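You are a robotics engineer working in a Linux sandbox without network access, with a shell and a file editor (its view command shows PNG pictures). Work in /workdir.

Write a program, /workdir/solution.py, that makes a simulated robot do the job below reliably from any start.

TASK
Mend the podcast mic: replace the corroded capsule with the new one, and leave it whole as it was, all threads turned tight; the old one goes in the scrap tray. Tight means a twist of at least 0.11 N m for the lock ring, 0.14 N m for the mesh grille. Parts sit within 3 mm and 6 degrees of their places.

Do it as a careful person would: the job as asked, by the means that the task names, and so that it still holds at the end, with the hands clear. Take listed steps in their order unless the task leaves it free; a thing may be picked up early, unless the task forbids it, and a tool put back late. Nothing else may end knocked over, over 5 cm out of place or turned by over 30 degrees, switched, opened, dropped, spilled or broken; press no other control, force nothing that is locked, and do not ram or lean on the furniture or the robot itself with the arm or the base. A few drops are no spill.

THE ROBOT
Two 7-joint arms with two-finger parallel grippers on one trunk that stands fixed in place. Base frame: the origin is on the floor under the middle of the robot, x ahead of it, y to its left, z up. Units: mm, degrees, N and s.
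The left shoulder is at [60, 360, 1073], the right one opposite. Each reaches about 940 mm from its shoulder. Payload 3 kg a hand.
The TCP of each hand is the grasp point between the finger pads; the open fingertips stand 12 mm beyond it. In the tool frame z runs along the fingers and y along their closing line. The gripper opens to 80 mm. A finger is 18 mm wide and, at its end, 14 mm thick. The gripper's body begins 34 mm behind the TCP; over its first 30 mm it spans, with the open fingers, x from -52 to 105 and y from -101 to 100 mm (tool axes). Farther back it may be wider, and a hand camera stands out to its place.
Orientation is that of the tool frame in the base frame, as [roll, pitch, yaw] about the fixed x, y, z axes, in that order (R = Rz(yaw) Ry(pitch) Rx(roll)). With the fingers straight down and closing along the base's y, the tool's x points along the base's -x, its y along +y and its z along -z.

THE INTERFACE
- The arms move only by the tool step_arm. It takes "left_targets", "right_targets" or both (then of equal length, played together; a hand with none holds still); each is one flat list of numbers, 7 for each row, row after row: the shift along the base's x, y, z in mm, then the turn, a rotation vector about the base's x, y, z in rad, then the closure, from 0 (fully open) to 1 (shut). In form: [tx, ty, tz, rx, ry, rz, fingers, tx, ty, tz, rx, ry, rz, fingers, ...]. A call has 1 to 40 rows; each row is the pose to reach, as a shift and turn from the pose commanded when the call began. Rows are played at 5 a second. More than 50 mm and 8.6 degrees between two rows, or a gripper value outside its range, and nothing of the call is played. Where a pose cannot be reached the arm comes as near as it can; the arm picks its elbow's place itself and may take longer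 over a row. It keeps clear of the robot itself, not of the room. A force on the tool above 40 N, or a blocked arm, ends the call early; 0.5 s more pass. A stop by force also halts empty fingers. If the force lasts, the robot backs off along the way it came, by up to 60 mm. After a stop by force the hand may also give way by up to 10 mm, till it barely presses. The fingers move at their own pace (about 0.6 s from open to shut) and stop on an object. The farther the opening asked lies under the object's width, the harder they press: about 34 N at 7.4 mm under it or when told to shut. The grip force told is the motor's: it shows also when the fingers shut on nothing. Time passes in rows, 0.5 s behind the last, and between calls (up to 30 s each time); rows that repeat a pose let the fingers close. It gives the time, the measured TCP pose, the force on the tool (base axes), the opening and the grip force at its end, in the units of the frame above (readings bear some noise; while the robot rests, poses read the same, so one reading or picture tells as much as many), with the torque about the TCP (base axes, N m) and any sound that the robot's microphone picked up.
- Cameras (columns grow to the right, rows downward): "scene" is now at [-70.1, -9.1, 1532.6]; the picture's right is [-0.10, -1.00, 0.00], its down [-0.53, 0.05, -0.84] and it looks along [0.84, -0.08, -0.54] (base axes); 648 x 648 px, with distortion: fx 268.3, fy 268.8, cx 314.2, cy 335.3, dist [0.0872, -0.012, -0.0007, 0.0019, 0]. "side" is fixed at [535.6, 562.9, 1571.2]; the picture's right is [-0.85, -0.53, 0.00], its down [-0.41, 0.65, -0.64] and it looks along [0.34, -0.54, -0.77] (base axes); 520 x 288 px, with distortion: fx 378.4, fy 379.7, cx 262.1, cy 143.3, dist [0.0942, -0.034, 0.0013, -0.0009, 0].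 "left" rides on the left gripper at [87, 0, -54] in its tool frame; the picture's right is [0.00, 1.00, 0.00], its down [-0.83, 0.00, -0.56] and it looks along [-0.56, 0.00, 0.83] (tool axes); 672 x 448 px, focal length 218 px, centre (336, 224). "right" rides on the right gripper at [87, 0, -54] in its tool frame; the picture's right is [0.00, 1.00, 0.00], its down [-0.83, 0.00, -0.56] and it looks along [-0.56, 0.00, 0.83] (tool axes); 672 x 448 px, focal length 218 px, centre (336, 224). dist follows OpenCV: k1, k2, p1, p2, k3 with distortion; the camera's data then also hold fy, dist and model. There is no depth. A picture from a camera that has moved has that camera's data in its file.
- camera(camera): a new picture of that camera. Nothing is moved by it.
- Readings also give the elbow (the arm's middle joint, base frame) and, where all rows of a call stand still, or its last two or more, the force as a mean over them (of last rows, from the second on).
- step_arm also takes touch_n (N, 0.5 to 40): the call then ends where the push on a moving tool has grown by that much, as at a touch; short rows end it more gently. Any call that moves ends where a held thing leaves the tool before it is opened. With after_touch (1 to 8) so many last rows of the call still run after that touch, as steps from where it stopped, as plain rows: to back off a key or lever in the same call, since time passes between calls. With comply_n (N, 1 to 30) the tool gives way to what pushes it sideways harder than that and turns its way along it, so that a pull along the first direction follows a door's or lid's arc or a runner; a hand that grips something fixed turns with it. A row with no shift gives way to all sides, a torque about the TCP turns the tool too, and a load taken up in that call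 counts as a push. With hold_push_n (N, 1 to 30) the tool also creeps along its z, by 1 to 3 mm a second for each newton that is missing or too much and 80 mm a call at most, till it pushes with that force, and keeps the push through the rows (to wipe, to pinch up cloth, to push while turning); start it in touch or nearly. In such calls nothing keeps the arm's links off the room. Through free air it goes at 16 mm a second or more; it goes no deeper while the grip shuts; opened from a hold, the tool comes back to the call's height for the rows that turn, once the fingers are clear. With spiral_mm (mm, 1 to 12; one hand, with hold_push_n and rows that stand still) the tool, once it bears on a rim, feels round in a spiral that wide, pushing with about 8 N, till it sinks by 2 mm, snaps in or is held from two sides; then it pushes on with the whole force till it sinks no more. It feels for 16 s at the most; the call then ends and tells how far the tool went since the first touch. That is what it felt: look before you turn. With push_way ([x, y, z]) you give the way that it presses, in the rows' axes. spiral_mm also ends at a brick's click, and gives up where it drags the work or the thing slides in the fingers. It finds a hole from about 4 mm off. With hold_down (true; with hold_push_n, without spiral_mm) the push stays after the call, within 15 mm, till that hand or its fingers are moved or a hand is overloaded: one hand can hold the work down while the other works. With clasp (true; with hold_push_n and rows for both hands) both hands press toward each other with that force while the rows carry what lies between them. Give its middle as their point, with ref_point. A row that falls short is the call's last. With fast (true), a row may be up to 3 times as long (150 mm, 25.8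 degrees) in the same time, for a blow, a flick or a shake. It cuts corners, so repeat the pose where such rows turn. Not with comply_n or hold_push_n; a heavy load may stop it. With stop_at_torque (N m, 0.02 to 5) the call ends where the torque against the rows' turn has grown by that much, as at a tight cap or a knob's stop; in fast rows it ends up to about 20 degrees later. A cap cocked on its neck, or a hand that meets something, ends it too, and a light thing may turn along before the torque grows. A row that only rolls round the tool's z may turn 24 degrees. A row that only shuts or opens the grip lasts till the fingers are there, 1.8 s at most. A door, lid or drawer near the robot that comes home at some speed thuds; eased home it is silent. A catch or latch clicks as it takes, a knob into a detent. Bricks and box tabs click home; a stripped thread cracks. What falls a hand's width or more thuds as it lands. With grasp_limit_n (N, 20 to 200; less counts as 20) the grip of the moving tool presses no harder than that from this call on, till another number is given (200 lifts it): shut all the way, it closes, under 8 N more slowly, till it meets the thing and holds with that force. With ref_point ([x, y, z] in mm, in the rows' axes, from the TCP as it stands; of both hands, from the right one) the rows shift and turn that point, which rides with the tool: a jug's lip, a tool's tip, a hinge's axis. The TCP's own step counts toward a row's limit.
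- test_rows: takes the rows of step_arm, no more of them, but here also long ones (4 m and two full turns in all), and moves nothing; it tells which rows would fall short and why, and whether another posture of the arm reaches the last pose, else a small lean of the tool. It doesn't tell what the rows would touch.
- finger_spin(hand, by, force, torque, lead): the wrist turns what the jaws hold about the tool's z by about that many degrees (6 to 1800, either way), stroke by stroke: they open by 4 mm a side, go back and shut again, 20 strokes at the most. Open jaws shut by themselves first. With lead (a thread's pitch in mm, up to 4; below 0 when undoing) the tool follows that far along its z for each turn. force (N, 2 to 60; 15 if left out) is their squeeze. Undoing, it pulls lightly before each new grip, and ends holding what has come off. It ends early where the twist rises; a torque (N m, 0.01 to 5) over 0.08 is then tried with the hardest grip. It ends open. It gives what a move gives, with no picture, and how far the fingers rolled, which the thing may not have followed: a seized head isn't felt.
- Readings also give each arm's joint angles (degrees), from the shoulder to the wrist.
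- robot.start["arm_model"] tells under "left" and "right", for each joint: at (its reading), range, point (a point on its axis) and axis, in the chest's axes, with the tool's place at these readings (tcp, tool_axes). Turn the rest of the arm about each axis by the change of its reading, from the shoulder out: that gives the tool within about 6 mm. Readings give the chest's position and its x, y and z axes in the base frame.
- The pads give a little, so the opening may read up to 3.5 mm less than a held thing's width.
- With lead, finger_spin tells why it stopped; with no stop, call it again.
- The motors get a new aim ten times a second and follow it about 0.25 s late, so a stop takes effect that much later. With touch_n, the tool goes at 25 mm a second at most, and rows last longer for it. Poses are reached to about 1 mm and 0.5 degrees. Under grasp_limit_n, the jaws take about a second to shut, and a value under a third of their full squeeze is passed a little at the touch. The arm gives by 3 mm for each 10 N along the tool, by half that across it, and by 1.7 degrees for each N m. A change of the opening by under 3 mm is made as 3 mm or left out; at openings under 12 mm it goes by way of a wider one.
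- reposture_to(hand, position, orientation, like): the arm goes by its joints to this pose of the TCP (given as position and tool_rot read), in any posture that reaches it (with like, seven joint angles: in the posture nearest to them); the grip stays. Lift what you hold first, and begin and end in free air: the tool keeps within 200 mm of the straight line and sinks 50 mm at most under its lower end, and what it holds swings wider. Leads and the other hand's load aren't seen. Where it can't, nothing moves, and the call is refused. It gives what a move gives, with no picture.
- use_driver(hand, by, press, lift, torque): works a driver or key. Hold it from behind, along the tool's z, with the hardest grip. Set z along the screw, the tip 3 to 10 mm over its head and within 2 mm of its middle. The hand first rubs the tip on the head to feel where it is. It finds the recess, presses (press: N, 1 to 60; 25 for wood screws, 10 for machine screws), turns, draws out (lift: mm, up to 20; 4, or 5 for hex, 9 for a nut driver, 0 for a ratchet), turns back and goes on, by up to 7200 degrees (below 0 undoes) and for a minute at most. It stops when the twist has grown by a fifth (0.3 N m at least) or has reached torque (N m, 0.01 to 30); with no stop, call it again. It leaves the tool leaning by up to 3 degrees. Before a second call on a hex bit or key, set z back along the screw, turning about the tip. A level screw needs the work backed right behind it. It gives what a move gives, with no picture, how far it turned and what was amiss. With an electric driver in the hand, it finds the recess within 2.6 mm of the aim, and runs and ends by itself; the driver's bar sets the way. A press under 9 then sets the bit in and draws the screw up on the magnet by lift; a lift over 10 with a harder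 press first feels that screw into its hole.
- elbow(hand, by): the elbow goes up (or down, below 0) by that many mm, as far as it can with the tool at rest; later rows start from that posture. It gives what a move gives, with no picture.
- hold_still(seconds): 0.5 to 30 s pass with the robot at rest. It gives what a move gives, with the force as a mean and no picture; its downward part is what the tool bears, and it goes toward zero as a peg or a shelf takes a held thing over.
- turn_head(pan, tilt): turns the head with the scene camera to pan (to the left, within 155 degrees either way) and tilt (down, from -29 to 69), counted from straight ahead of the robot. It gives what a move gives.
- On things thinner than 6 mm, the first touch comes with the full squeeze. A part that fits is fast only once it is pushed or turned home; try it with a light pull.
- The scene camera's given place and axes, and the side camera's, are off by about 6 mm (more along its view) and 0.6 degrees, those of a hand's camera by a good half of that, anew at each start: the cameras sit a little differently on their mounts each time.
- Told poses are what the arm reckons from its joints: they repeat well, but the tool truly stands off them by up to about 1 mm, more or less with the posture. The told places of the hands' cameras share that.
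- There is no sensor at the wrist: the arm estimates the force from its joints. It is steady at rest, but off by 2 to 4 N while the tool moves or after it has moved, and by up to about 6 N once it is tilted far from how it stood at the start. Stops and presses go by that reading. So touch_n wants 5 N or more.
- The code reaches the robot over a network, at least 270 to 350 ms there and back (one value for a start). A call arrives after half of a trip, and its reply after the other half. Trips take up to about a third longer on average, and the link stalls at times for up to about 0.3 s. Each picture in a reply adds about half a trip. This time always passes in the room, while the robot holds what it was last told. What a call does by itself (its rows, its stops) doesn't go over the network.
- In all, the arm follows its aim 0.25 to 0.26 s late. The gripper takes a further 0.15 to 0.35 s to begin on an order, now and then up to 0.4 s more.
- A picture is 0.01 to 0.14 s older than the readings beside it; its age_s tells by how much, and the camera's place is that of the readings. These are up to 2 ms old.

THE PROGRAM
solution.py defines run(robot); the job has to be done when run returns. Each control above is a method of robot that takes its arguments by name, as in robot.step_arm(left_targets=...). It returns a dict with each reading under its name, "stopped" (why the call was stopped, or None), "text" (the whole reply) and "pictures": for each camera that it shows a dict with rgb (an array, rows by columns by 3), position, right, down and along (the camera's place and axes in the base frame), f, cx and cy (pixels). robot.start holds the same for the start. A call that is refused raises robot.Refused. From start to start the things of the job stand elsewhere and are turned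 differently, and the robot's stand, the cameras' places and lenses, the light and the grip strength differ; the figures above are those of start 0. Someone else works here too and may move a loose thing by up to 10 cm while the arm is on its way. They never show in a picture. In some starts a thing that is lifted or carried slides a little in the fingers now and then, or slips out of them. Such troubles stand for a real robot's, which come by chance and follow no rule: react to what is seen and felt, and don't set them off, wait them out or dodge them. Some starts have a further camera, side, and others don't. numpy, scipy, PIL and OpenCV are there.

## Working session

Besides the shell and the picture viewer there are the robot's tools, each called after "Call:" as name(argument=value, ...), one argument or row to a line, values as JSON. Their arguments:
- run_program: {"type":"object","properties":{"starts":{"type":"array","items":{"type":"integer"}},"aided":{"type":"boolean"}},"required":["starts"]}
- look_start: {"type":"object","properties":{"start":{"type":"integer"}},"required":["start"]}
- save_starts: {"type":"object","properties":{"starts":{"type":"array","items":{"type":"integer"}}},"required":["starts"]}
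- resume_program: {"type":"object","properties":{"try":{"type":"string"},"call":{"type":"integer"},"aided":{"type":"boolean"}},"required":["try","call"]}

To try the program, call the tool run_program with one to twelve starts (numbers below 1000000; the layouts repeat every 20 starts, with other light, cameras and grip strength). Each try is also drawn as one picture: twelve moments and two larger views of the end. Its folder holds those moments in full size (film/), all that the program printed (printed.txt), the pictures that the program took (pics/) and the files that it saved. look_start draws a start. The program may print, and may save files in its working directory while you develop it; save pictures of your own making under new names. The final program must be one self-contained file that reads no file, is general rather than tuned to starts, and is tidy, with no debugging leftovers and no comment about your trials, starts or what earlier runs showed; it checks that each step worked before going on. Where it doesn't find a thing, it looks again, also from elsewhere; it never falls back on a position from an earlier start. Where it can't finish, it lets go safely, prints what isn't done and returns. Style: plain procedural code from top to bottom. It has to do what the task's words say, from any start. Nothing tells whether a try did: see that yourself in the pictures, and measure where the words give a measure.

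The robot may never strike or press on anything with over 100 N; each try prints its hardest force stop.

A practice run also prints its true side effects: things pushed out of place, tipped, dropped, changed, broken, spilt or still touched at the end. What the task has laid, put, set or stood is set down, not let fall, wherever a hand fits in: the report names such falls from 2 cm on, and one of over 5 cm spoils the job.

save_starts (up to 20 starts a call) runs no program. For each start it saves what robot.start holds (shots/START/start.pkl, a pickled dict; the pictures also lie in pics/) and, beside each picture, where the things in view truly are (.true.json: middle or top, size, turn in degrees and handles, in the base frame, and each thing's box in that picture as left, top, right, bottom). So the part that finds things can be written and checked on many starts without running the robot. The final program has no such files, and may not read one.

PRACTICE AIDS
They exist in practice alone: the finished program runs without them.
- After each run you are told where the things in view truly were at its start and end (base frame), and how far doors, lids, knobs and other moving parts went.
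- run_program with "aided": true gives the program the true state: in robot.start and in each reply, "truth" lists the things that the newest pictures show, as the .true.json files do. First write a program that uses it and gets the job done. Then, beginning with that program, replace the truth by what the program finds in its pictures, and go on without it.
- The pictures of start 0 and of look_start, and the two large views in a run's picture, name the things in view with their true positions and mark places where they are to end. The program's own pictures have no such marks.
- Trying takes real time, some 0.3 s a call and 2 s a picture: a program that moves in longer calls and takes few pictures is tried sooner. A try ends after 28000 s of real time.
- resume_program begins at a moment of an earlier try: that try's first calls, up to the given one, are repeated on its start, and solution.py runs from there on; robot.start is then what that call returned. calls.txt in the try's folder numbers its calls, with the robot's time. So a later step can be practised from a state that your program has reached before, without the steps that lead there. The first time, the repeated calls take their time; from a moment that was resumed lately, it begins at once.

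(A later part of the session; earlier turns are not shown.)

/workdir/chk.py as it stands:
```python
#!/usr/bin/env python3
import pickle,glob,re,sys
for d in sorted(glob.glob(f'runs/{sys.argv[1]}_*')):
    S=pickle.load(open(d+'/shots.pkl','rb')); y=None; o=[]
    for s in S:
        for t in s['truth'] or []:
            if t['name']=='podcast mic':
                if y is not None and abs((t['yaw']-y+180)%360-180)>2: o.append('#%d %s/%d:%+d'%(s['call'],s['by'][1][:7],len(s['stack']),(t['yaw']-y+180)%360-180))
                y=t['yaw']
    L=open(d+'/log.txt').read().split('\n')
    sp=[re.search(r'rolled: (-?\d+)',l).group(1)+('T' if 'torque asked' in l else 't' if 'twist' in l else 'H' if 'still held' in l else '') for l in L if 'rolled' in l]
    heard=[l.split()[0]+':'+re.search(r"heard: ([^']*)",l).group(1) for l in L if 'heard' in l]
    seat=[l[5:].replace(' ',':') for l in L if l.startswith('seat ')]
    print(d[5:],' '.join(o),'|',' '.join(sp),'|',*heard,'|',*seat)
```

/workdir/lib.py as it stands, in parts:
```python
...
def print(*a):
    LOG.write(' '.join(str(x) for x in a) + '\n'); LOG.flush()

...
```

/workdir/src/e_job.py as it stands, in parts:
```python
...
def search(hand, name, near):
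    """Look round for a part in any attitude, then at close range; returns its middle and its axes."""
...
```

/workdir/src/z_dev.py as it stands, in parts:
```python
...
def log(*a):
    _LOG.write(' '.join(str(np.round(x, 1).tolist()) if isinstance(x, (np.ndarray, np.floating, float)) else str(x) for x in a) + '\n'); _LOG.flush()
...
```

Call:
run_program(
  starts=[43,38,48,49,50,51,52,53,54,55,56,57],
  aided=true,
)

```text
start 43: the program ran to its end; ended at 973 s after 289 calls; force stops 0; side effects: none; picture: runs/050_start43/film.png
truly, at the start (base frame, mm): podcast mic middle [678.0, 38.0, 768.0], turned -70.0 degrees; new capsule middle [760.0, 182.0, 757.0], turned 155.0 degrees; pop liner middle [678.0, 38.0, 816.0], turned -70.0 degrees; lock ring middle [678.0, 38.0, 795.0], turned -70.0 degrees; mesh grille middle [678.0, 38.0, 808.0], turned -70.0 degrees; pod scrap top [810.0, -130.0, 744.0], turned -90.0 degrees; pink keycap middle [700.0, 362.0, 746.0], turned -90.0 degrees; cream keycap middle [675.0, 410.0, 746.0], turned -90.0 degrees; cream keycap middle [750.0, 362.0, 746.0], turned -90.0 degrees; pink keycap middle [725.0, 410.0, 746.0], turned -90.0 degrees; scrap tray middle [810.0, -130.0, 754.0], turned -90.0 degrees; black knob middle [670.0, 515.0, 748.0], turned -90.0 degrees; cream keycap middle [775.0, 410.0, 746.0], turned -90.0 degrees; cream keycap middle [800.0, 362.0, 746.0], turned -90.0 degrees; teal keycap middle [825.0, 410.0, 746.0], turned -90.0 degrees; black knob middle [670.0, 570.0, 748.0], turned -90.0 degrees
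truly, at the end (base frame, mm): podcast mic middle [675.0, 41.0, 768.0], turned -81.0 degrees; new capsule middle [675.0, 41.0, 803.0], turned 113.0 degrees; pop liner middle [676.0, 40.0, 816.0], turned -57.0 degrees; lock ring middle [675.0, 41.0, 795.0], turned -84.0 degrees; mesh grille middle [675.0, 41.0, 808.0], turned -73.0 degrees; corroded capsule middle [810.0, -133.0, 761.0], turned -82.0 degrees; pod scrap top [810.0, -130.0, 744.0], turned -90.0 degrees; cream keycap middle [675.0, 410.0, 746.0], turned -90.0 degrees; black knob middle [670.0, 515.0, 748.0], turned -90.0 degrees; black knob middle [670.0, 570.0, 748.0], turned -90.0 degrees; pink keycap middle [700.0, 362.0, 746.0], turned -90.0 degrees; pink keycap middle [725.0, 410.0, 746.0], turned -90.0 degrees; cream keycap middle [750.0, 362.0, 746.0], turned -90.0 degrees; cream keycap middle [775.0, 410.0, 746.0], turned -90.0 degrees
The mic is mended.

start 38: the program ran to its end; ended at 944 s after 289 calls; force stops 0; side effects: none; picture: runs/050_start38/film.png
truly, at the start (base frame, mm): podcast mic middle [699.0, 151.0, 768.0], turned -83.0 degrees; new capsule middle [863.0, 270.0, 757.0], turned -52.0 degrees; pop liner middle [699.0, 151.0, 816.0], turned -83.0 degrees; lock ring middle [699.0, 151.0, 795.0], turned -83.0 degrees; mesh grille middle [699.0, 151.0, 808.0], turned -83.0 degrees; pod scrap top [860.0, 20.0, 744.0], turned -90.0 degrees; pink keycap middle [750.0, 512.0, 746.0], turned -90.0 degrees; cream keycap middle [725.0, 560.0, 746.0], turned -90.0 degrees; scrap tray middle [860.0, 20.0, 754.0], turned -90.0 degrees; pink keycap middle [775.0, 560.0, 746.0], turned -90.0 degrees; cream keycap middle [800.0, 512.0, 746.0], turned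 -90.0 degrees; black knob middle [720.0, 665.0, 748.0], turned -90.0 degrees; cream keycap middle [825.0, 560.0, 746.0], turned -90.0 degrees; cream keycap middle [850.0, 512.0, 746.0], turned -90.0 degrees; black knob middle [720.0, 720.0, 748.0], turned -90.0 degrees; teal keycap middle [875.0, 560.0, 746.0], turned -90.0 degrees
truly, at the end (base frame, mm): podcast mic middle [691.0, 152.0, 768.0], turned -89.0 degrees; new capsule middle [691.0, 152.0, 803.0], turned -76.0 degrees; pop liner middle [692.0, 152.0, 816.0], turned -106.0 degrees; lock ring middle [691.0, 152.0, 795.0], turned -104.0 degrees; mesh grille middle [691.0, 152.0, 808.0], turned -98.0 degrees; corroded capsule middle [860.0, 20.0, 761.0], turned -83.0 degrees; pod scrap top [860.0, 20.0, 744.0], turned -90.0 degrees; cream keycap middle [725.0, 560.0, 746.0], turned -90.0 degrees; pink keycap middle [750.0, 512.0, 746.0], turned -90.0 degrees; pink keycap middle [775.0, 560.0, 746.0], turned -90.0 degrees; black knob middle [720.0, 665.0, 748.0], turned -90.0 degrees
The mic is mended.

start 48: the program ran to its end; ended at 1145 s after 369 calls; force stops 0; side effects: none; picture: runs/050_start48/film.png
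truly, at the start (base frame, mm): podcast mic middle [779.0, 46.0, 768.0], turned -103.0 degrees; new capsule middle [608.0, 51.0, 757.0], turned -13.0 degrees; pop liner middle [779.0, 46.0, 816.0], turned -103.0 degrees; lock ring middle [779.0, 46.0, 795.0], turned -103.0 degrees; mesh grille middle [779.0, 46.0, 808.0], turned -103.0 degrees; pod scrap top [810.0, -130.0, 744.0], turned -90.0 degrees; pink keycap middle [700.0, 362.0, 746.0], turned -90.0 degrees; cream keycap middle [675.0, 410.0, 746.0], turned -90.0 degrees; cream keycap middle [750.0, 362.0, 746.0], turned -90.0 degrees; pink keycap middle [725.0, 410.0, 746.0], turned -90.0 degrees; scrap tray middle [810.0, -130.0, 754.0], turned -90.0 degrees; cream keycap middle [800.0, 362.0, 746.0], turned -90.0 degrees; cream keycap middle [775.0, 410.0, 746.0], turned -90.0 degrees
truly, at the end (base frame, mm): podcast mic middle [775.0, 45.0, 768.0], turned -111.0 degrees; new capsule middle [775.0, 44.0, 803.0], turned -61.0 degrees; pop liner middle [776.0, 44.0, 816.0], turned -107.0 degrees; lock ring middle [775.0, 45.0, 795.0], turned -105.0 degrees; mesh grille middle [775.0, 45.0, 808.0], turned -104.0 degrees; corroded capsule middle [813.0, -129.0, 761.0], turned -113.0 degrees; pod scrap top [810.0, -130.0, 744.0], turned -90.0 degrees; cream keycap middle [675.0, 410.0, 746.0], turned -90.0 degrees; black knob middle [670.0, 515.0, 748.0], turned -90.0 degrees; black knob middle [670.0, 570.0, 748.0], turned -90.0 degrees; pink keycap middle [700.0, 362.0, 746.0], turned -90.0 degrees; pink keycap middle [725.0, 410.0, 746.0], turned -90.0 degrees; cream keycap middle [750.0, 362.0, 746.0], turned -90.0 degrees; cream keycap middle [775.0, 410.0, 746.0], turned -90.0 degrees
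Setback: the lock ring does not go onto the mic
Setback: the lock ring slipped out of the fingers
The mic is mended.

start 49: the program ran to its end; ended at 1394 s after 446 calls; force stops 0; side effects: none; picture: runs/050_start49/film.png
truly, at the start (base frame, mm): podcast mic middle [746.0, 3.0, 768.0], turned -68.0 degrees; new capsule middle [666.0, 191.0, 757.0], turned -140.0 degrees; pop liner middle [746.0, 3.0, 816.0], turned -68.0 degrees; lock ring middle [746.0, 3.0, 795.0], turned -68.0 degrees; mesh grille middle [746.0, 3.0, 808.0], turned -68.0 degrees; pod scrap top [810.0, -180.0, 744.0], turned -90.0 degrees; pink keycap middle [700.0, 312.0, 746.0], turned -90.0 degrees; cream keycap middle [675.0, 360.0, 746.0], turned -90.0 degrees; cream keycap middle [750.0, 312.0, 746.0], turned -90.0 degrees; pink keycap middle [725.0, 360.0, 746.0], turned -90.0 degrees; cream keycap middle [775.0, 360.0, 746.0], turned -90.0 degrees; cream keycap middle [800.0, 312.0, 746.0], turned -90.0 degrees; scrap tray middle [810.0, -180.0, 754.0], turned -90.0 degrees; black knob middle [670.0, 465.0, 748.0], turned -90.0 degrees; teal keycap middle [825.0, 360.0, 746.0], turned -90.0 degrees; black knob middle [670.0, 520.0, 748.0], turned -90.0 degrees
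truly, at the end (base frame, mm): podcast mic middle [745.0, 7.0, 768.0], turned -65.0 degrees; new capsule middle [745.0, 7.0, 803.0], turned 164.0 degrees; pop liner middle [745.0, 7.0, 816.0], turned -65.0 degrees; lock ring middle [745.0, 7.0, 795.0], turned -99.0 degrees; mesh grille middle [745.0, 7.0, 808.0], turned -11.0 degrees; corroded capsule middle [813.0, -184.0, 761.0], turned 147.0 degrees; pod scrap top [810.0, -180.0, 744.0], turned -90.0 degrees; black knob middle [670.0, 465.0, 748.0], turned -90.0 degrees; black knob middle [670.0, 520.0, 748.0], turned -90.0 degrees; cream keycap middle [675.0, 360.0, 746.0], turned -90.0 degrees; pink keycap middle [700.0, 312.0, 746.0], turned -90.0 degrees; pink keycap middle [725.0, 360.0, 746.0], turned -90.0 degrees; cream keycap middle [750.0, 312.0, 746.0], turned -90.0 degrees; keypad base middle [760.0, 565.0, 757.0], turned -90.0 degrees; cream keycap middle [775.0, 360.0, 746.0], turned -90.0 degrees
Setback: the corroded capsule slipped out of the fingers
Setback: the corroded capsule slipped out of the fingers
Setback: the mesh grille does not go onto the mic
The mic is mended.

start 50: the program ran to its end; ended at 903 s after 283 calls; force stops 0; side effects: none; picture: runs/050_start50/film.png
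truly, at the start (base frame, mm): podcast mic middle [777.0, 224.0, 768.0], turned -80.0 degrees; new capsule middle [810.0, 114.0, 757.0], turned -175.0 degrees; pop liner middle [777.0, 224.0, 816.0], turned -80.0 degrees; lock ring middle [777.0, 224.0, 795.0], turned -80.0 degrees; mesh grille middle [777.0, 224.0, 808.0], turned -80.0 degrees; pod scrap top [756.0, -4.0, 744.0], turned 120.0 degrees; scrap tray middle [756.0, -4.0, 754.0], turned 120.0 degrees; cream keycap middle [675.0, 460.0, 746.0], turned -90.0 degrees; pink keycap middle [700.0, 412.0, 746.0], turned -90.0 degrees
truly, at the end (base frame, mm): podcast mic middle [770.0, 222.0, 768.0], turned -86.0 degrees; new capsule middle [770.0, 223.0, 803.0], turned -99.0 degrees; pop liner middle [770.0, 222.0, 816.0], turned -80.0 degrees; lock ring middle [770.0, 222.0, 795.0], turned -92.0 degrees; mesh grille middle [770.0, 222.0, 808.0], turned -87.0 degrees; corroded capsule middle [757.0, -8.0, 761.0], turned -97.0 degrees; pod scrap top [756.0, -4.0, 744.0], turned 120.0 degrees; cream keycap middle [675.0, 460.0, 746.0], turned -90.0 degrees; black knob middle [670.0, 565.0, 748.0], turned -90.0 degrees; pink keycap middle [700.0, 412.0, 746.0], turned -90.0 degrees; pink keycap middle [725.0, 460.0, 746.0], turned -90.0 degrees; black knob middle [670.0, 620.0, 748.0], turned -90.0 degrees; cream keycap middle [750.0, 412.0, 746.0], turned -90.0 degrees; cream keycap middle [775.0, 460.0, 746.0], turned -90.0 degrees
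The mic is mended.

start 51: the program ran to its end; ended at 961 s after 304 calls; force stops 0; side effects: none; picture: runs/050_start51/film.png
truly, at the start (base frame, mm): podcast mic middle [769.0, 74.0, 768.0], turned -76.0 degrees; new capsule middle [873.0, 64.0, 757.0], turned -11.0 degrees; pop liner middle [769.0, 74.0, 816.0], turned -76.0 degrees; lock ring middle [769.0, 74.0, 795.0], turned -76.0 degrees; mesh grille middle [769.0, 74.0, 808.0], turned -76.0 degrees; pod scrap top [810.0, -80.0, 744.0], turned -90.0 degrees; scrap tray middle [810.0, -80.0, 754.0], turned -90.0 degrees; pink keycap middle [700.0, 412.0, 746.0], turned -90.0 degrees; cream keycap middle [750.0, 412.0, 746.0], turned -90.0 degrees; cream keycap middle [675.0, 460.0, 746.0], turned -90.0 degrees; pink keycap middle [725.0, 460.0, 746.0], turned -90.0 degrees; cream keycap middle [800.0, 412.0, 746.0], turned -90.0 degrees; cream keycap middle [775.0, 460.0, 746.0], turned -90.0 degrees; teal keycap middle [825.0, 460.0, 746.0], turned -90.0 degrees; black knob middle [670.0, 565.0, 748.0], turned -90.0 degrees; microphone leaflet middle [1017.0, 47.0, 873.0], turned -94.0 degrees
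truly, at the end (base frame, mm): podcast mic middle [768.0, 74.0, 768.0], turned -75.0 degrees; new capsule middle [768.0, 74.0, 803.0], turned -29.0 degrees; pop liner middle [769.0, 74.0, 816.0], turned -76.0 degrees; lock ring middle [768.0, 74.0, 795.0], turned -74.0 degrees; mesh grille middle [768.0, 74.0, 808.0], turned -72.0 degrees; corroded capsule middle [815.0, -80.0, 761.0], turned -86.0 degrees; pod scrap top [810.0, -80.0, 744.0], turned -90.0 degrees; cream keycap middle [675.0, 460.0, 746.0], turned -90.0 degrees; black knob middle [670.0, 565.0, 748.0], turned -90.0 degrees; pink keycap middle [700.0, 412.0, 746.0], turned -90.0 degrees; pink keycap middle [725.0, 460.0, 746.0], turned -90.0 degrees; black knob middle [670.0, 620.0, 748.0], turned -90.0 degrees; cream keycap middle [750.0, 412.0, 746.0], turned -90.0 degrees
The mic is mended.

start 52: the program ran to its end; ended at 980 s after 306 calls; force stops 0; side effects: none; picture: runs/050_start52/film.png
truly, at the start (base frame, mm): podcast mic middle [700.0, 104.0, 768.0], turned -77.0 degrees; new capsule middle [838.0, 228.0, 757.0], turned -35.0 degrees; pop liner middle [700.0, 104.0, 816.0], turned -77.0 degrees; lock ring middle [700.0, 104.0, 795.0], turned -77.0 degrees; mesh grille middle [700.0, 104.0, 808.0], turned -77.0 degrees; pod scrap top [810.0, -80.0, 744.0], turned -90.0 degrees; pink keycap middle [700.0, 412.0, 746.0], turned -90.0 degrees; cream keycap middle [675.0, 460.0, 746.0], turned -90.0 degrees; cream keycap middle [750.0, 412.0, 746.0], turned -90.0 degrees; pink keycap middle [725.0, 460.0, 746.0], turned -90.0 degrees; scrap tray middle [810.0, -80.0, 754.0], turned -90.0 degrees; cream keycap middle [800.0, 412.0, 746.0], turned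 -90.0 degrees; cream keycap middle [775.0, 460.0, 746.0], turned -90.0 degrees; black knob middle [670.0, 565.0, 748.0], turned -90.0 degrees
truly, at the end (base frame, mm): podcast mic middle [698.0, 104.0, 768.0], turned -81.0 degrees; new capsule middle [699.0, 104.0, 803.0], turned -80.0 degrees; pop liner middle [698.0, 104.0, 816.0], turned -77.0 degrees; lock ring middle [698.0, 104.0, 795.0], turned -77.0 degrees; mesh grille middle [698.0, 104.0, 808.0], turned -73.0 degrees; corroded capsule middle [811.0, -76.0, 761.0], turned -93.0 degrees; pod scrap top [810.0, -80.0, 744.0], turned -90.0 degrees; cream keycap middle [675.0, 460.0, 746.0], turned -90.0 degrees; black knob middle [670.0, 565.0, 748.0], turned -90.0 degrees; pink keycap middle [700.0, 412.0, 746.0], turned -90.0 degrees; pink keycap middle [725.0, 460.0, 746.0], turned -90.0 degrees; black knob middle [670.0, 620.0, 748.0], turned -90.0 degrees; cream keycap middle [750.0, 412.0, 746.0], turned -90.0 degrees; cream keycap middle [775.0, 460.0, 746.0], turned -90.0 degrees
The mic is mended.

start 53: the program ran to its end; ended at 1037 s after 336 calls; force stops 0; side effects: none; picture: runs/050_start53/film.png
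truly, at the start (base frame, mm): podcast mic middle [736.0, -43.0, 768.0], turned -107.0 degrees; new capsule middle [699.0, 155.0, 757.0], turned -11.0 degrees; pop liner middle [736.0, -43.0, 816.0], turned -107.0 degrees; lock ring middle [736.0, -43.0, 795.0], turned -107.0 degrees; mesh grille middle [736.0, -43.0, 808.0], turned -107.0 degrees; pod scrap top [810.0, -180.0, 744.0], turned -90.0 degrees; pink keycap middle [700.0, 312.0, 746.0], turned -90.0 degrees; cream keycap middle [675.0, 360.0, 746.0], turned -90.0 degrees; cream keycap middle [750.0, 312.0, 746.0], turned -90.0 degrees; pink keycap middle [725.0, 360.0, 746.0], turned -90.0 degrees; cream keycap middle [775.0, 360.0, 746.0], turned -90.0 degrees; cream keycap middle [800.0, 312.0, 746.0], turned -90.0 degrees; black knob middle [670.0, 465.0, 748.0], turned -90.0 degrees; teal keycap middle [825.0, 360.0, 746.0], turned -90.0 degrees; black knob middle [670.0, 520.0, 748.0], turned -90.0 degrees; scrap tray middle [810.0, -180.0, 754.0], turned -90.0 degrees
truly, at the end (base frame, mm): podcast mic middle [736.0, -44.0, 768.0], turned -111.0 degrees; new capsule middle [735.0, -44.0, 803.0], turned -63.0 degrees; pop liner middle [736.0, -43.0, 816.0], turned -111.0 degrees; lock ring middle [736.0, -44.0, 795.0], turned 142.0 degrees; mesh grille middle [736.0, -44.0, 808.0], turned 67.0 degrees; corroded capsule middle [810.0, -181.0, 761.0], turned -120.0 degrees; pod scrap top [810.0, -180.0, 744.0], turned -90.0 degrees; black knob middle [670.0, 465.0, 748.0], turned -90.0 degrees; black knob middle [670.0, 520.0, 748.0], turned -90.0 degrees; cream keycap middle [675.0, 360.0, 746.0], turned -90.0 degrees; pink keycap middle [700.0, 312.0, 746.0], turned -90.0 degrees; pink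 keycap middle [725.0, 360.0, 746.0], turned -90.0 degrees; cream keycap middle [750.0, 312.0, 746.0], turned -90.0 degrees; keypad base middle [760.0, 565.0, 757.0], turned -90.0 degrees; cream keycap middle [775.0, 360.0, 746.0], turned -90.0 degrees
Setback: the lock ring is not standing where it was
The mic is mended.

start 54: the program ran to its end; ended at 927 s after 287 calls; force stops 0; side effects: none; picture: runs/050_start54/film.png
truly, at the start (base frame, mm): podcast mic middle [779.0, 139.0, 768.0], turned -99.0 degrees; new capsule middle [736.0, 260.0, 757.0], turned -8.0 degrees; pop liner middle [779.0, 139.0, 816.0], turned -99.0 degrees; lock ring middle [779.0, 139.0, 795.0], turned -99.0 degrees; mesh grille middle [779.0, 139.0, 808.0], turned -99.0 degrees; pod scrap top [810.0, -30.0, 744.0], turned -90.0 degrees; pink keycap middle [700.0, 462.0, 746.0], turned -90.0 degrees; cream keycap middle [675.0, 510.0, 746.0], turned -90.0 degrees; scrap tray middle [810.0, -30.0, 754.0], turned -90.0 degrees; cream keycap middle [750.0, 462.0, 746.0], turned -90.0 degrees; pink keycap middle [725.0, 510.0, 746.0], turned -90.0 degrees; black knob middle [670.0, 615.0, 748.0], turned -90.0 degrees; cream keycap middle [775.0, 510.0, 746.0], turned -90.0 degrees; cream keycap middle [800.0, 462.0, 746.0], turned -90.0 degrees; black knob middle [670.0, 670.0, 748.0], turned -90.0 degrees; teal keycap middle [825.0, 510.0, 746.0], turned -90.0 degrees
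truly, at the end (base frame, mm): podcast mic middle [779.0, 140.0, 768.0], turned -101.0 degrees; new capsule middle [779.0, 140.0, 803.0], turned -93.0 degrees; pop liner middle [780.0, 139.0, 816.0], turned -102.0 degrees; lock ring middle [779.0, 140.0, 795.0], turned 179.0 degrees; mesh grille middle [779.0, 140.0, 808.0], turned -97.0 degrees; corroded capsule middle [813.0, -30.0, 761.0], turned -109.0 degrees; pod scrap top [810.0, -30.0, 744.0], turned -90.0 degrees; cream keycap middle [675.0, 510.0, 746.0], turned -90.0 degrees; pink keycap middle [700.0, 462.0, 746.0], turned -90.0 degrees; black knob middle [670.0, 615.0, 748.0], turned -90.0 degrees; pink keycap middle [725.0, 510.0, 746.0], turned -90.0 degrees; cream keycap middle [750.0, 462.0, 746.0], turned -90.0 degrees; black knob middle [670.0, 670.0, 748.0], turned -90.0 degrees; cream keycap middle [775.0, 510.0, 746.0], turned -90.0 degrees
Setback: the new capsule is not standing where it was
The mic is mended.

start 55: the program ran to its end; ended at 959 s after 297 calls; force stops 0; side effects: none; picture: runs/050_start55/film.png
truly, at the start (base frame, mm): podcast mic middle [812.0, 205.0, 768.0], turned -125.0 degrees; new capsule middle [708.0, 394.0, 757.0], turned -107.0 degrees; pop liner middle [812.0, 205.0, 816.0], turned -125.0 degrees; lock ring middle [812.0, 205.0, 795.0], turned -125.0 degrees; mesh grille middle [812.0, 205.0, 808.0], turned -125.0 degrees; pod scrap top [860.0, 20.0, 744.0], turned -90.0 degrees; pink keycap middle [750.0, 512.0, 746.0], turned -90.0 degrees; cream keycap middle [725.0, 560.0, 746.0], turned -90.0 degrees; cream keycap middle [800.0, 512.0, 746.0], turned -90.0 degrees; pink keycap middle [775.0, 560.0, 746.0], turned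 -90.0 degrees; scrap tray middle [860.0, 20.0, 754.0], turned -90.0 degrees; cream keycap middle [850.0, 512.0, 746.0], turned -90.0 degrees; cream keycap middle [825.0, 560.0, 746.0], turned -90.0 degrees; black knob middle [720.0, 665.0, 748.0], turned -90.0 degrees
truly, at the end (base frame, mm): podcast mic middle [810.0, 204.0, 768.0], turned -145.0 degrees; new capsule middle [810.0, 204.0, 803.0], turned -172.0 degrees; pop liner middle [810.0, 204.0, 816.0], turned -101.0 degrees; lock ring middle [810.0, 204.0, 795.0], turned -171.0 degrees; mesh grille middle [810.0, 204.0, 808.0], turned -131.0 degrees; corroded capsule middle [864.0, 21.0, 761.0], turned -136.0 degrees; pod scrap top [860.0, 20.0, 744.0], turned -90.0 degrees; black knob middle [720.0, 665.0, 748.0], turned -90.0 degrees
Setback: the pop liner is not standing where it was
The mic is mended.

start 56: the program ran to its end; ended at 985 s after 302 calls; force stops 0; side effects: none; picture: runs/050_start56/film.png
truly, at the start (base frame, mm): podcast mic middle [756.0, 69.0, 768.0], turned -78.0 degrees; new capsule middle [855.0, 67.0, 757.0], turned 62.0 degrees; pop liner middle [756.0, 69.0, 816.0], turned -78.0 degrees; lock ring middle [756.0, 69.0, 795.0], turned -78.0 degrees; mesh grille middle [756.0, 69.0, 808.0], turned -78.0 degrees; pod scrap top [810.0, -80.0, 744.0], turned -90.0 degrees; scrap tray middle [810.0, -80.0, 754.0], turned -90.0 degrees; pink keycap middle [700.0, 412.0, 746.0], turned -90.0 degrees; cream keycap middle [675.0, 460.0, 746.0], turned -90.0 degrees; cream keycap middle [750.0, 412.0, 746.0], turned -90.0 degrees; pink keycap middle [725.0, 460.0, 746.0], turned -90.0 degrees
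truly, at the end (base frame, mm): podcast mic middle [754.0, 69.0, 768.0], turned -77.0 degrees; new capsule middle [755.0, 69.0, 803.0], turned 90.0 degrees; pop liner middle [755.0, 68.0, 816.0], turned -77.0 degrees; lock ring middle [754.0, 69.0, 795.0], turned -77.0 degrees; mesh grille middle [754.0, 69.0, 808.0], turned -74.0 degrees; corroded capsule middle [814.0, -81.0, 761.0], turned -88.0 degrees; pod scrap top [811.0, -80.0, 744.0], turned -90.0 degrees; cream keycap middle [675.0, 460.0, 746.0], turned -90.0 degrees; black knob middle [670.0, 565.0, 748.0], turned -90.0 degrees; pink keycap middle [700.0, 412.0, 746.0], turned -90.0 degrees; pink keycap middle [725.0, 460.0, 746.0], turned -90.0 degrees; black knob middle [670.0, 620.0, 748.0], turned -90.0 degrees; cream keycap middle [750.0, 412.0, 746.0], turned -90.0 degrees; cream keycap middle [775.0, 460.0, 746.0], turned -90.0 degrees
The mic is mended.

start 57: the program ran to its end; ended at 923 s after 290 calls; force stops 0; side effects: none; picture: runs/050_start57/film.png
truly, at the start (base frame, mm): podcast mic middle [686.0, 106.0, 768.0], turned -84.0 degrees; new capsule middle [791.0, 111.0, 757.0], turned 54.0 degrees; pop liner middle [686.0, 106.0, 816.0], turned -84.0 degrees; lock ring middle [686.0, 106.0, 795.0], turned -84.0 degrees; mesh grille middle [686.0, 106.0, 808.0], turned -84.0 degrees; pod scrap top [810.0, -80.0, 744.0], turned -90.0 degrees; pink keycap middle [700.0, 412.0, 746.0], turned -90.0 degrees; cream keycap middle [675.0, 460.0, 746.0], turned -90.0 degrees; pink keycap middle [725.0, 460.0, 746.0], turned -90.0 degrees; cream keycap middle [750.0, 412.0, 746.0], turned -90.0 degrees; scrap tray middle [810.0, -80.0, 754.0], turned -90.0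 degrees; black knob middle [670.0, 565.0, 748.0], turned -90.0 degrees
truly, at the end (base frame, mm): podcast mic middle [688.0, 106.0, 768.0], turned -81.0 degrees; new capsule middle [688.0, 106.0, 803.0], turned 35.0 degrees; pop liner middle [688.0, 106.0, 816.0], turned -81.0 degrees; lock ring middle [688.0, 106.0, 795.0], turned -19.0 degrees; mesh grille middle [688.0, 106.0, 808.0], turned -93.0 degrees; corroded capsule middle [813.0, -80.0, 761.0], turned -97.0 degrees; pod scrap top [810.0, -80.0, 744.0], turned -90.0 degrees; cream keycap middle [675.0, 460.0, 746.0], turned -90.0 degrees; black knob middle [670.0, 565.0, 748.0], turned -90.0 degrees; pink keycap middle [700.0, 412.0, 746.0], turned -90.0 degrees; pink keycap middle [725.0, 460.0, 746.0], turned -90.0 degrees; black knob middle [670.0, 620.0, 748.0], turned -90.0 degrees; cream keycap middle [750.0, 412.0, 746.0], turned -90.0 degrees; cream keycap middle [775.0, 460.0, 746.0], turned -90.0 degrees
The mic is mended.
```

```bash
cd /workdir && ./chk.py 050; for s in 48 49; do echo == $s; ./LL 050_start$s 'TROUBLE|FOUND|left the tool|^seat|^lift|mic before|PLAN' | cut -c1-200; done
```

```text
050_start38 #63 lift_of/4:+3 #109 lift_of/2:+5 #220 make_fa/2:-7 #283 make_fa/4:-5 | -720 -350H -720 -350H 1040 21T 1T 1040 22T 1T | | new:0.0 ring:0.7 liner:-0.4 grille:3.4 grille:0.3
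050_start43 #221 make_fa/2:-11 #270 in_plac/4:+4 #283 make_fa/4:-5 | -720 -350 -720 -350H 1040 21T 1T 1040 22T 1T | | new:0.1 ring:0.3 liner:-0.2 grille:3.0 grille:-0.5
050_start48 #300 make_fa/2:-6 #363 make_fa/4:-3 | -720 -350 -720 -350H 1040 22T 1T 1040 22T 1T | | new:-0.3 ring:4.1 ring:4.1 ring:0.0 liner:0.4 grille:3.5 grille:0.0
050_start49  | -720 -350H -720 -350H 1040 22T 1T 1040 21T 1T | | new:9.5 new:0.6 ring:-0.3 liner:0.4 grille:3.3 grille:3.3 grille:3.6 grille:-0.6
050_start50 #216 make_fa/2:-5 | -720 -350H -720 -350H 1040 22T 1T 1040 22T 1T | | new:0.0 ring:-0.1 liner:0.3 grille:3.1 grille:-0.4
050_start51  | -720 -350H -720 -350H 1040 21T 1T 1040 22T 1T | | new:0.1 ring:-0.2 liner:-0.2 grille:-0.2
050_start52 #241 make_fa/2:-4 | -720 -350H -720 -350H 1040 31T 1T 1040 21T 1T | | new:-0.1 ring:0.3 liner:0.4 grille:0.0
050_start53 #330 make_fa/4:-4 | -720 -350 -720 -350H 1010 30 22T 2T 1010 30 22T 1T | | new:0.0 ring:0.0 liner:0.7 grille:3.2 grille:-0.4
050_start54  | -720 -350 -720 -350H 1040 42T 1T 1040 21T 1T | | new:-0.1 ring:0.9 liner:0.5 grille:-0.2
050_start55 #206 make_fa/2:-19 | -720 -350H -720 -350H 1040 31T 15 0T 1040 42T 1T | | new:9.0 new:0.3 ring:0.2 liner:0.2 grille:4.6 grille:-1.0
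050_start56  | -720 -350H -720 -350H 1040 31T 1T 1040 22T 1T | | new:-0.9 ring:0.8 liner:0.9 grille:-0.5
050_start57 #64 lift_of/4:+4 | -720 -350 -720 -350H 1040 21T 2T 1040 22T 1T | | new:-1.0 ring:0.3 liner:0.3 grille:3.6 grille:-0.5
== 48
FOUND new [607.8,51.5,755.7] 0.2 29.3 51.0 true [608,51,757] 0
mic before lift [778.2,44.9,738.6] [778.8,46.5,738.6]
lift 0.4
mic before lift [778.3,45.2,738.6] [778.6,45,738.6]
lift 0.8
mic before lift [777.2,45.8,738.6] [778.5,45.1,738.6]
lift 0.8
mic before lift [779.4,44.1,738.6] [779.2,44.1,738.6]
lift 0.9
seat new -0.3
seat ring 4.1
seat ring 4.1
mic before lift [776.9,45.6,738.6] [777.7,45.7,738.6]
lift 0.9
TROUBLE the lock ring does not go onto the mic
FOUND ring [635.8,165.1,746.5] 0.4 -79.2 61.7 true [636,165,747] 0
#246 travel<seat l[702.6,108.9,796.6] y159 F[-0.7,0.4,0.6] M-0.1 g0.0 ['STOP 7 (left hand): the held thing left the tool; M']
TROUBLE the lock ring slipped out of the fingers
FOUND ring [683.9,141.9,746.4] 0.5 -25.5 60.7 true [684,142,747] 0
seat ring 0.0
seat liner 0.4
seat grille 3.5
seat grille 0.0
== 49
FOUND new [666,190.2,756.5] 0.4 -179.0 54.7 true [666,191,757] 0
mic before lift [745.2,3.5,739.3] [745.2,2.5,739.3]
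lift 0.0
mic before lift [745.3,3.5,739.3] [745.3,3.5,739.3]
lift 0.4
mic before lift [744,3.8,739.3] [745.2,3.3,739.3]
lift 0.4
mic before lift [745.4,3.3,739.3] [745.3,3.2,739.3]
lift 0.9
#152 travel<carry r[747.1,-0.7,848.1] y-152 F[-0.9,0.7,-0.8] M-0.0 g0.0 ['STOP 1 (right hand): the held thing left the tool; M']
TROUBLE the corroded capsule slipped out of the fingers
FOUND old [740.1,5.2,808] 28.4 156.7 48.8 true [739,6,808] 30
PLAN left [736.6,6.7,815,-23.3,22] 21.9 [595,35,765.4,-136.3,-6]
FOUND old [597.7,37.6,757.1] 0.4 176.4 56.7 true [597,38,757] 0
#223 travel<carry r[597.4,38.3,786.6] y-128 F[-0.4,-0.3,-1.6] M-0.2 g0.0 ['STOP 4 (right hand): the held thing left the tool; M']
TROUBLE the corroded capsule slipped out of the fingers
FOUND old [598.3,36.6,757] 0.7 165.3 56.4 true [598,37,757] 0
seat new 9.5
seat new 0.6
seat ring -0.3
seat liner 0.4
seat grille 3.3
seat grille 3.3
mic before lift [744.6,7.4,739.3] [744.5,7.4,739.3]
lift 0.1
TROUBLE the mesh grille does not go onto the mic
FOUND grille [656,115.7,770.3] 0.9 108.7 47.3 true [656,116,770] 0
seat grille 3.6
seat grille -0.6
```

```bash
cd /workdir && cat > t31.py <<'EOF'
import glob,re,sys,numpy as np
for name in ('grille','ring','new'):
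  print(name)
  for d in sorted(glob.glob('runs/049_*')+glob.glob('runs/050_*')+glob.glob('runs/048_*')):
    L=open(d+'/log.txt').read().split('\n')
    idx=[i for i,l in enumerate(L) if l.startswith('seat '+name)]
    if not idx: continue
    i=idx[0]
    def back(i,pat):
        while i>0 and not re.search(pat,L[i]): i-=1
        return i
    def yaw(i):
        j=back(i,r'^#\d+ [\d.]+ \S+ [lr] \[')
        m=re.search(r'\] \[(\S+), (\S+), (\S+)\] F',L[j]); return float(m.group(3))+180
    def err(i):
        e=np.array(eval(L[i][L[i].index('err')+4:])); y=np.radians(yaw(i))
        return np.round([e@[np.cos(y),np.sin(y)],e@[-np.sin(y),np.cos(y)]],1)
    m=back(i,r'loc mic 12 \['); g=back(m,r'loc %s 12 \['%name); g2=back(m,r'loc %s 6 \['%name)
    try: print(d[5:],L[i][5:],'mic',err(m),'part',err(g),'atgrip',err(g2),'diff',np.round(err(g)-err(m),1),'yaws %.0f %.0f'%(yaw(g),yaw(m)))
    except Exception as e: print(d,e)
EOF
python3 t31.py | head -75
```

```text
grille
048_start20 grille 0.3 mic [ 0.3 -0.1] part [-0.2 -0.4] atgrip [-0.2  0.1] diff [-0.5 -0.3] yaws 349 344
048_start21 grille 4.2 mic [ 0.8 -0.2] part [0.4 0. ] atgrip [ 0.7 -0.1] diff [-0.4  0.2] yaws 342 347
048_start23 grille 0.3 mic [ 0.1 -0.5] part [ 0.4 -1.1] atgrip [ 0.8 -1. ] diff [ 0.3 -0.6] yaws 322 333
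048_start26 grille 0.0 mic [0.6 0. ] part [0.8 0.2] atgrip [0.6 0.5] diff [0.2 0.2] yaws 298 338
048_start27 grille -0.4 mic [ 0.8 -0.4] part [2.1 0.4] atgrip [ 1.3 -0.1] diff [1.3 0.8] yaws 23 19
048_start32 grille -0.2 mic [ 0.4 -0.4] part [-0.6 -0.7] atgrip [-0.3 -0.5] diff [-1.  -0.3] yaws 312 338
048_start33 grille 0.5 mic [-1.  1.] part [-0.9  0.7] atgrip [-0.8  0.8] diff [ 0.1 -0.3] yaws 19 25
048_start34 grille -0.2 mic [0.5 0.7] part [-0.6  0.3] atgrip [-0.4  0.6] diff [-1.1 -0.4] yaws 334 343
048_start36 grille 64.3 mic [-0.6 -0.8] part [-1.9 -0.4] atgrip [-1.6 -0.3] diff [-1.3  0.4] yaws 340 337
049_start35 grille -0.3 mic [-0.5  0.4] part [-1.1 -0.1] atgrip [-1.2  0.1] diff [-0.6 -0.5] yaws 339 348
049_start37 grille -0.5 mic [0.7 0.9] part [0.6 0.8] atgrip [1.2 0.7] diff [-0.1 -0.1] yaws 334 338
049_start38 grille 3.9 mic [-0.8  1.6] part [-1.8  1.1] atgrip [-1.3  0.6] diff [-1.  -0.5] yaws 324 342
049_start39 grille 3.6 mic [-0.2 -0.4] part [-1.3 -0.5] atgrip [-1.1  0. ] diff [-1.1 -0.1] yaws 334 342
049_start40 grille 0.2 mic [-0.3 -0.6] part [-0.5 -0.7] atgrip [ 0.1 -0.7] diff [-0.2 -0.1] yaws 348 344
049_start41 grille 0.5 mic [0.7 0.2] part [0.4 0.1] atgrip [1.1 0.5] diff [-0.3 -0.1] yaws 342 347
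049_start42 grille 0.3 mic [-0.8 -0.6] part [-0.  -0.1] atgrip [ 0.4 -0.5] diff [0.8 0.5] yaws 319 339
049_start44 grille 0.4 mic [-0.6  0.2] part [-1.5 -0.3] atgrip [-1.7 -0.1] diff [-0.9 -0.5] yaws 337 346
049_start45 grille -0.3 mic [-1.1  0.8] part [-2.1  1.4] atgrip [-1.6  1.4] diff [-1.   0.6] yaws 346 340
049_start46 grille 0.0 mic [0.8 1.3] part [0.  1.3] atgrip [0.1 1.3] diff [-0.8  0. ] yaws 298 338
049_start47 grille 0.2 mic [0.  0.4] part [ 1.3 -0. ] atgrip [ 0.9 -0.6] diff [ 1.3 -0.4] yaws 28 19
050_start38 grille 3.4 mic [-1.8  1.6] part [-1.7  0.6] atgrip [-1.6  0.3] diff [ 0.1 -1. ] yaws 325 342
050_start43 grille 3.0 mic [-0.   0.4] part [ 0.2 -0.7] atgrip [ 0.6 -0.8] diff [ 0.2 -1.1] yaws 307 332
050_start48 grille 3.5 mic [0.1 0.2] part [-1.8  0.4] atgrip [-1.5  0.3] diff [-1.9  0.2] yaws 331 336
050_start49 grille 3.3 mic [-0.2 -0.8] part [ 0.8 -0.4] atgrip [1. 0.] diff [1.  0.4] yaws 292 333
050_start50 grille 3.1 mic [-0.3 -0.8] part [-1.  -0.4] atgrip [-0.8 -0.1] diff [-0.7  0.4] yaws 342 349
050_start51 grille -0.2 mic [0.7 0.1] part [0.4 0.4] atgrip [1.2 0.8] diff [-0.3  0.3] yaws 341 338
050_start52 grille 0.0 mic [0.7 0.5] part [0.3 1.4] atgrip [0.8 1.7] diff [-0.4  0.9] yaws 335 338
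050_start53 grille 3.2 mic [-1.3 -0.5] part [-1.3  0.3] atgrip [-0.8  0.3] diff [0.  0.8] yaws 20 25
050_start54 grille -0.2 mic [-0.2 -1.4] part [-0.4 -1.4] atgrip [ 0.3 -1.4] diff [-0.2  0. ] yaws 336 343
050_start55 grille 4.6 mic [-0.1 -0. ] part [-0.  -0.2] atgrip [0.4 0. ] diff [ 0.1 -0.2] yaws 340 349
050_start56 grille -0.5 mic [ 0.9 -0.6] part [-0.6 -0.4] atgrip [-0.2  0.1] diff [-1.5  0.2] yaws 345 337
050_start57 grille 3.6 mic [0.8 1.3] part [-0.3  0.2] atgrip [0.1 0.4] diff [-1.1 -1.1] yaws 335 338
ring
048_start20 ring 0.5 mic [0.4 0.2] part [0.8 0.2] atgrip [2.  0.2] diff [0.4 0. ] yaws 359 344
048_start21 ring 0.3 mic [ 0.6 -0.6] part [1.2 0.6] atgrip [2.1 0.5] diff [0.6 1.2] yaws 301 347
048_start23 ring 0.7 mic [-0.  -1.3] part [-0.6 -1. ] atgrip [ 0.4 -0.8] diff [-0.6  0.3] yaws 21 332
048_start26 ring 0.3 mic [-0.3 -0. ] part [ 0.7 -0.5] atgrip [ 1.  -0.5] diff [ 1.  -0.5] yaws 352 338
048_start27 ring -0.4 mic [0.6 0.2] part [1.3 0.8] atgrip [3.  0.8] diff [0.7 0.6] yaws 326 18
048_start32 ring 0.5 mic [ 0.  -0.1] part [ 0.  -0.6] atgrip [ 0.9 -0.9] diff [ 0.  -0.5] yaws 346 338
048_start33 ring 17.4 mic [-1.1  0.9] part [0.1 0.7] atgrip [1.5 0.7] diff [ 1.2 -0.2] yaws 32 25
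048_start34 ring 3.4 mic [0.2 0.1] part [0.4 0.5] atgrip [1.  0.2] diff [0.2 0.4] yaws 309 343
048_start36 ring 0.0 mic [-0.4 -0.2] part [-0.2 -0.4] atgrip [ 0.4 -0.4] diff [ 0.2 -0.2] yaws 357 337
049_start35 ring 0.1 mic [-1.   0.4] part [-1.   0.7] atgrip [-0.2  0.8] diff [0.  0.3] yaws 353 349
049_start37 ring 0.0 mic [0.9 1.2] part [0.9 1.3] atgrip [2.6 1.7] diff [0.  0.1] yaws 336 338
049_start38 ring 2.6 mic [-1.2  0.4] part [0.2 0.7] atgrip [0.9 0.8] diff [1.4 0.3] yaws 348 342
049_start39 ring 0.1 mic [-0.6 -0.3] part [-0.   0.4] atgrip [0.3 0.7] diff [0.6 0.7] yaws 329 342
049_start40 ring 0.2 mic [-0.2 -0.3] part [ 0.8 -0.8] atgrip [ 2.6 -0.8] diff [ 1.  -0.5] yaws 359 344
049_start41 ring 0.6 mic [0.4 0.3] part [1.  0.2] atgrip [2.7 0.4] diff [ 0.6 -0.1] yaws 300 347
049_start42 ring 4.4 mic [-0.  -0.8] part [-0.2 -0.7] atgrip [ 0.1 -0.6] diff [-0.2  0.1] yaws 355 339
049_start43 ring 3.9 mic [ 0.3 -0.1] part [ 0.7 -0.2] atgrip [ 1.3 -0. ] diff [ 0.4 -0.1] yaws 6 333
049_start44 ring -0.2 mic [-0.9 -0.1] part [-0.9 -0.1] atgrip [-0.6 -0.5] diff [0. 0.] yaws 341 346
049_start45 ring 0.3 mic [-1.4  0.8] part [-0.7  1.4] atgrip [0.  1.4] diff [0.7 0.6] yaws 322 340
049_start46 ring 0.6 mic [0.7 1. ] part [1.5 0.4] atgrip [2.3 0.1] diff [ 0.8 -0.6] yaws 353 338
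049_start47 ring 0.4 mic [-0.3  0.2] part [0.5 0.2] atgrip [1.9 0. ] diff [0.8 0. ] yaws 38 19
050_start38 ring 0.7 mic [-1.3  0.6] part [-0.3  1.2] atgrip [0.5 1.1] diff [1.  0.6] yaws 348 342
050_start43 ring 0.3 mic [-0.2 -0.1] part [ 1.5 -0.5] atgrip [ 2.5 -0.7] diff [ 1.7 -0.4] yaws 6 333
050_start48 ring 4.1 mic [-0.6  0.5] part [-1.1  0.8] atgrip [0.5 0.9] diff [-0.5  0.3] yaws 342 336
050_start49 ring -0.3 mic [ 0.3 -0.8] part [ 0.7 -1.1] atgrip [ 2.2 -0.7] diff [ 0.4 -0.3] yaws 336 332
050_start50 ring -0.1 mic [ 0.5 -0.3] part [1.  0.5] atgrip [1.3 0.7] diff [0.5 0.8] yaws 283 349
050_start51 ring -0.2 mic [0.4 0.3] part [ 1.6 -0.2] atgrip [3.1 0. ] diff [ 1.2 -0.5] yaws 49 339
050_start52 ring 0.3 mic [1.  0.9] part [1.  1.7] atgrip [2.  1.9] diff [0.  0.8] yaws 292 338
050_start53 ring 0.0 mic [-0.3  0.3] part [-0.2 -1. ] atgrip [ 1.3 -1.2] diff [ 0.1 -1.3] yaws 333 25
050_start54 ring 0.9 mic [-0.4 -0.5] part [-0.1 -0.5] atgrip [ 0.8 -1. ] diff [0.3 0. ] yaws 27 343
050_start55 ring 0.2 mic [ 0.6 -0.1] part [ 0.7 -0.6] atgrip [ 1.5 -0.7] diff [ 0.1 -0.5] yaws 354 348
050_start56 ring 0.8 mic [ 0.6 -0.4] part [0.5 0.7] atgrip [1.7 1.2] diff [-0.1  1.1] yaws 292 337
050_start57 ring 0.3 mic [0.6 0.6] part [0.4 0.9] atgrip [1.1 0.8] diff [-0.2  0.3] yaws 320 338
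new
048_start20 new 8.5 mic [-0.2 -0.2] part [ 1.4 -0.3] atgrip [0.4 0. ] diff [ 1.6 -0.1] yaws 332 344
048_start21 new 0.2 mic [ 0.5 -0.3] part [ 2.3 -1. ] atgrip [ 2.  -0.8] diff [ 1.8 -0.7] yaws 0 347
048_start23 new -0.5 mic [-0.2 -1. ] part [ 0.8 -0.8] atgrip [ 0.  -0.7] diff [1.  0.2] yaws 15 332
048_start26 new 0.0 mic [-0.3 -0.1] part [ 1.8 -0.6] atgrip [ 0.6 -0.2] diff [ 2.1 -0.5] yaws 6 338
048_start27 new 13.5 mic [ 0.2 -0.3] part [ 2.1 -0.8] atgrip [ 1.6 -1.1] diff [ 1.9 -0.5] yaws 66 19
048_start32 new 0.0 mic [0.3 0.1] part [ 0.3 -0.9] atgrip [-0.4 -0.8] diff [ 0. -1.] yaws 346 338
048_start33 new 8.2 mic [-0.5  0.8] part [0.7 2. ] atgrip [0.3 1.9] diff [1.2 1.2] yaws 56 25Exception ignored on flushing sys.stdout:
BrokenPipeError: [Errno 32] Broken pipe
```

```bash
cd /workdir && cat mk.sh && cat > src/y_far.py <<'EOF'

# ---- practice only: the first search sees nothing, so that every vantage is visited
_suspects, _search, _blind = suspects, search, [True]
def suspects(views, name, near):
    log('VANTAGE', views[0]['hand'], near, [np.round(v['origin']) for v in views][:1])
    return iter(()) if _blind[0] else _suspects(views, name, near)
def search(hand, name, near):
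    try:
        return _search(hand, name, near)
    finally:
        _blind[0] = False
_advance = advance
def advance():
    return _advance() and ('new' not in things)
EOF
./mk.sh src/a_head.py src/a_parts.py src/b_move.py src/c_see.py src/d_plan.py src/e_job.py src/y_far.py src/z_dev.py
```

```text
#!/bin/bash
cd /workdir; cat "$@" > solution.py; python3 -m py_compile solution.py
```

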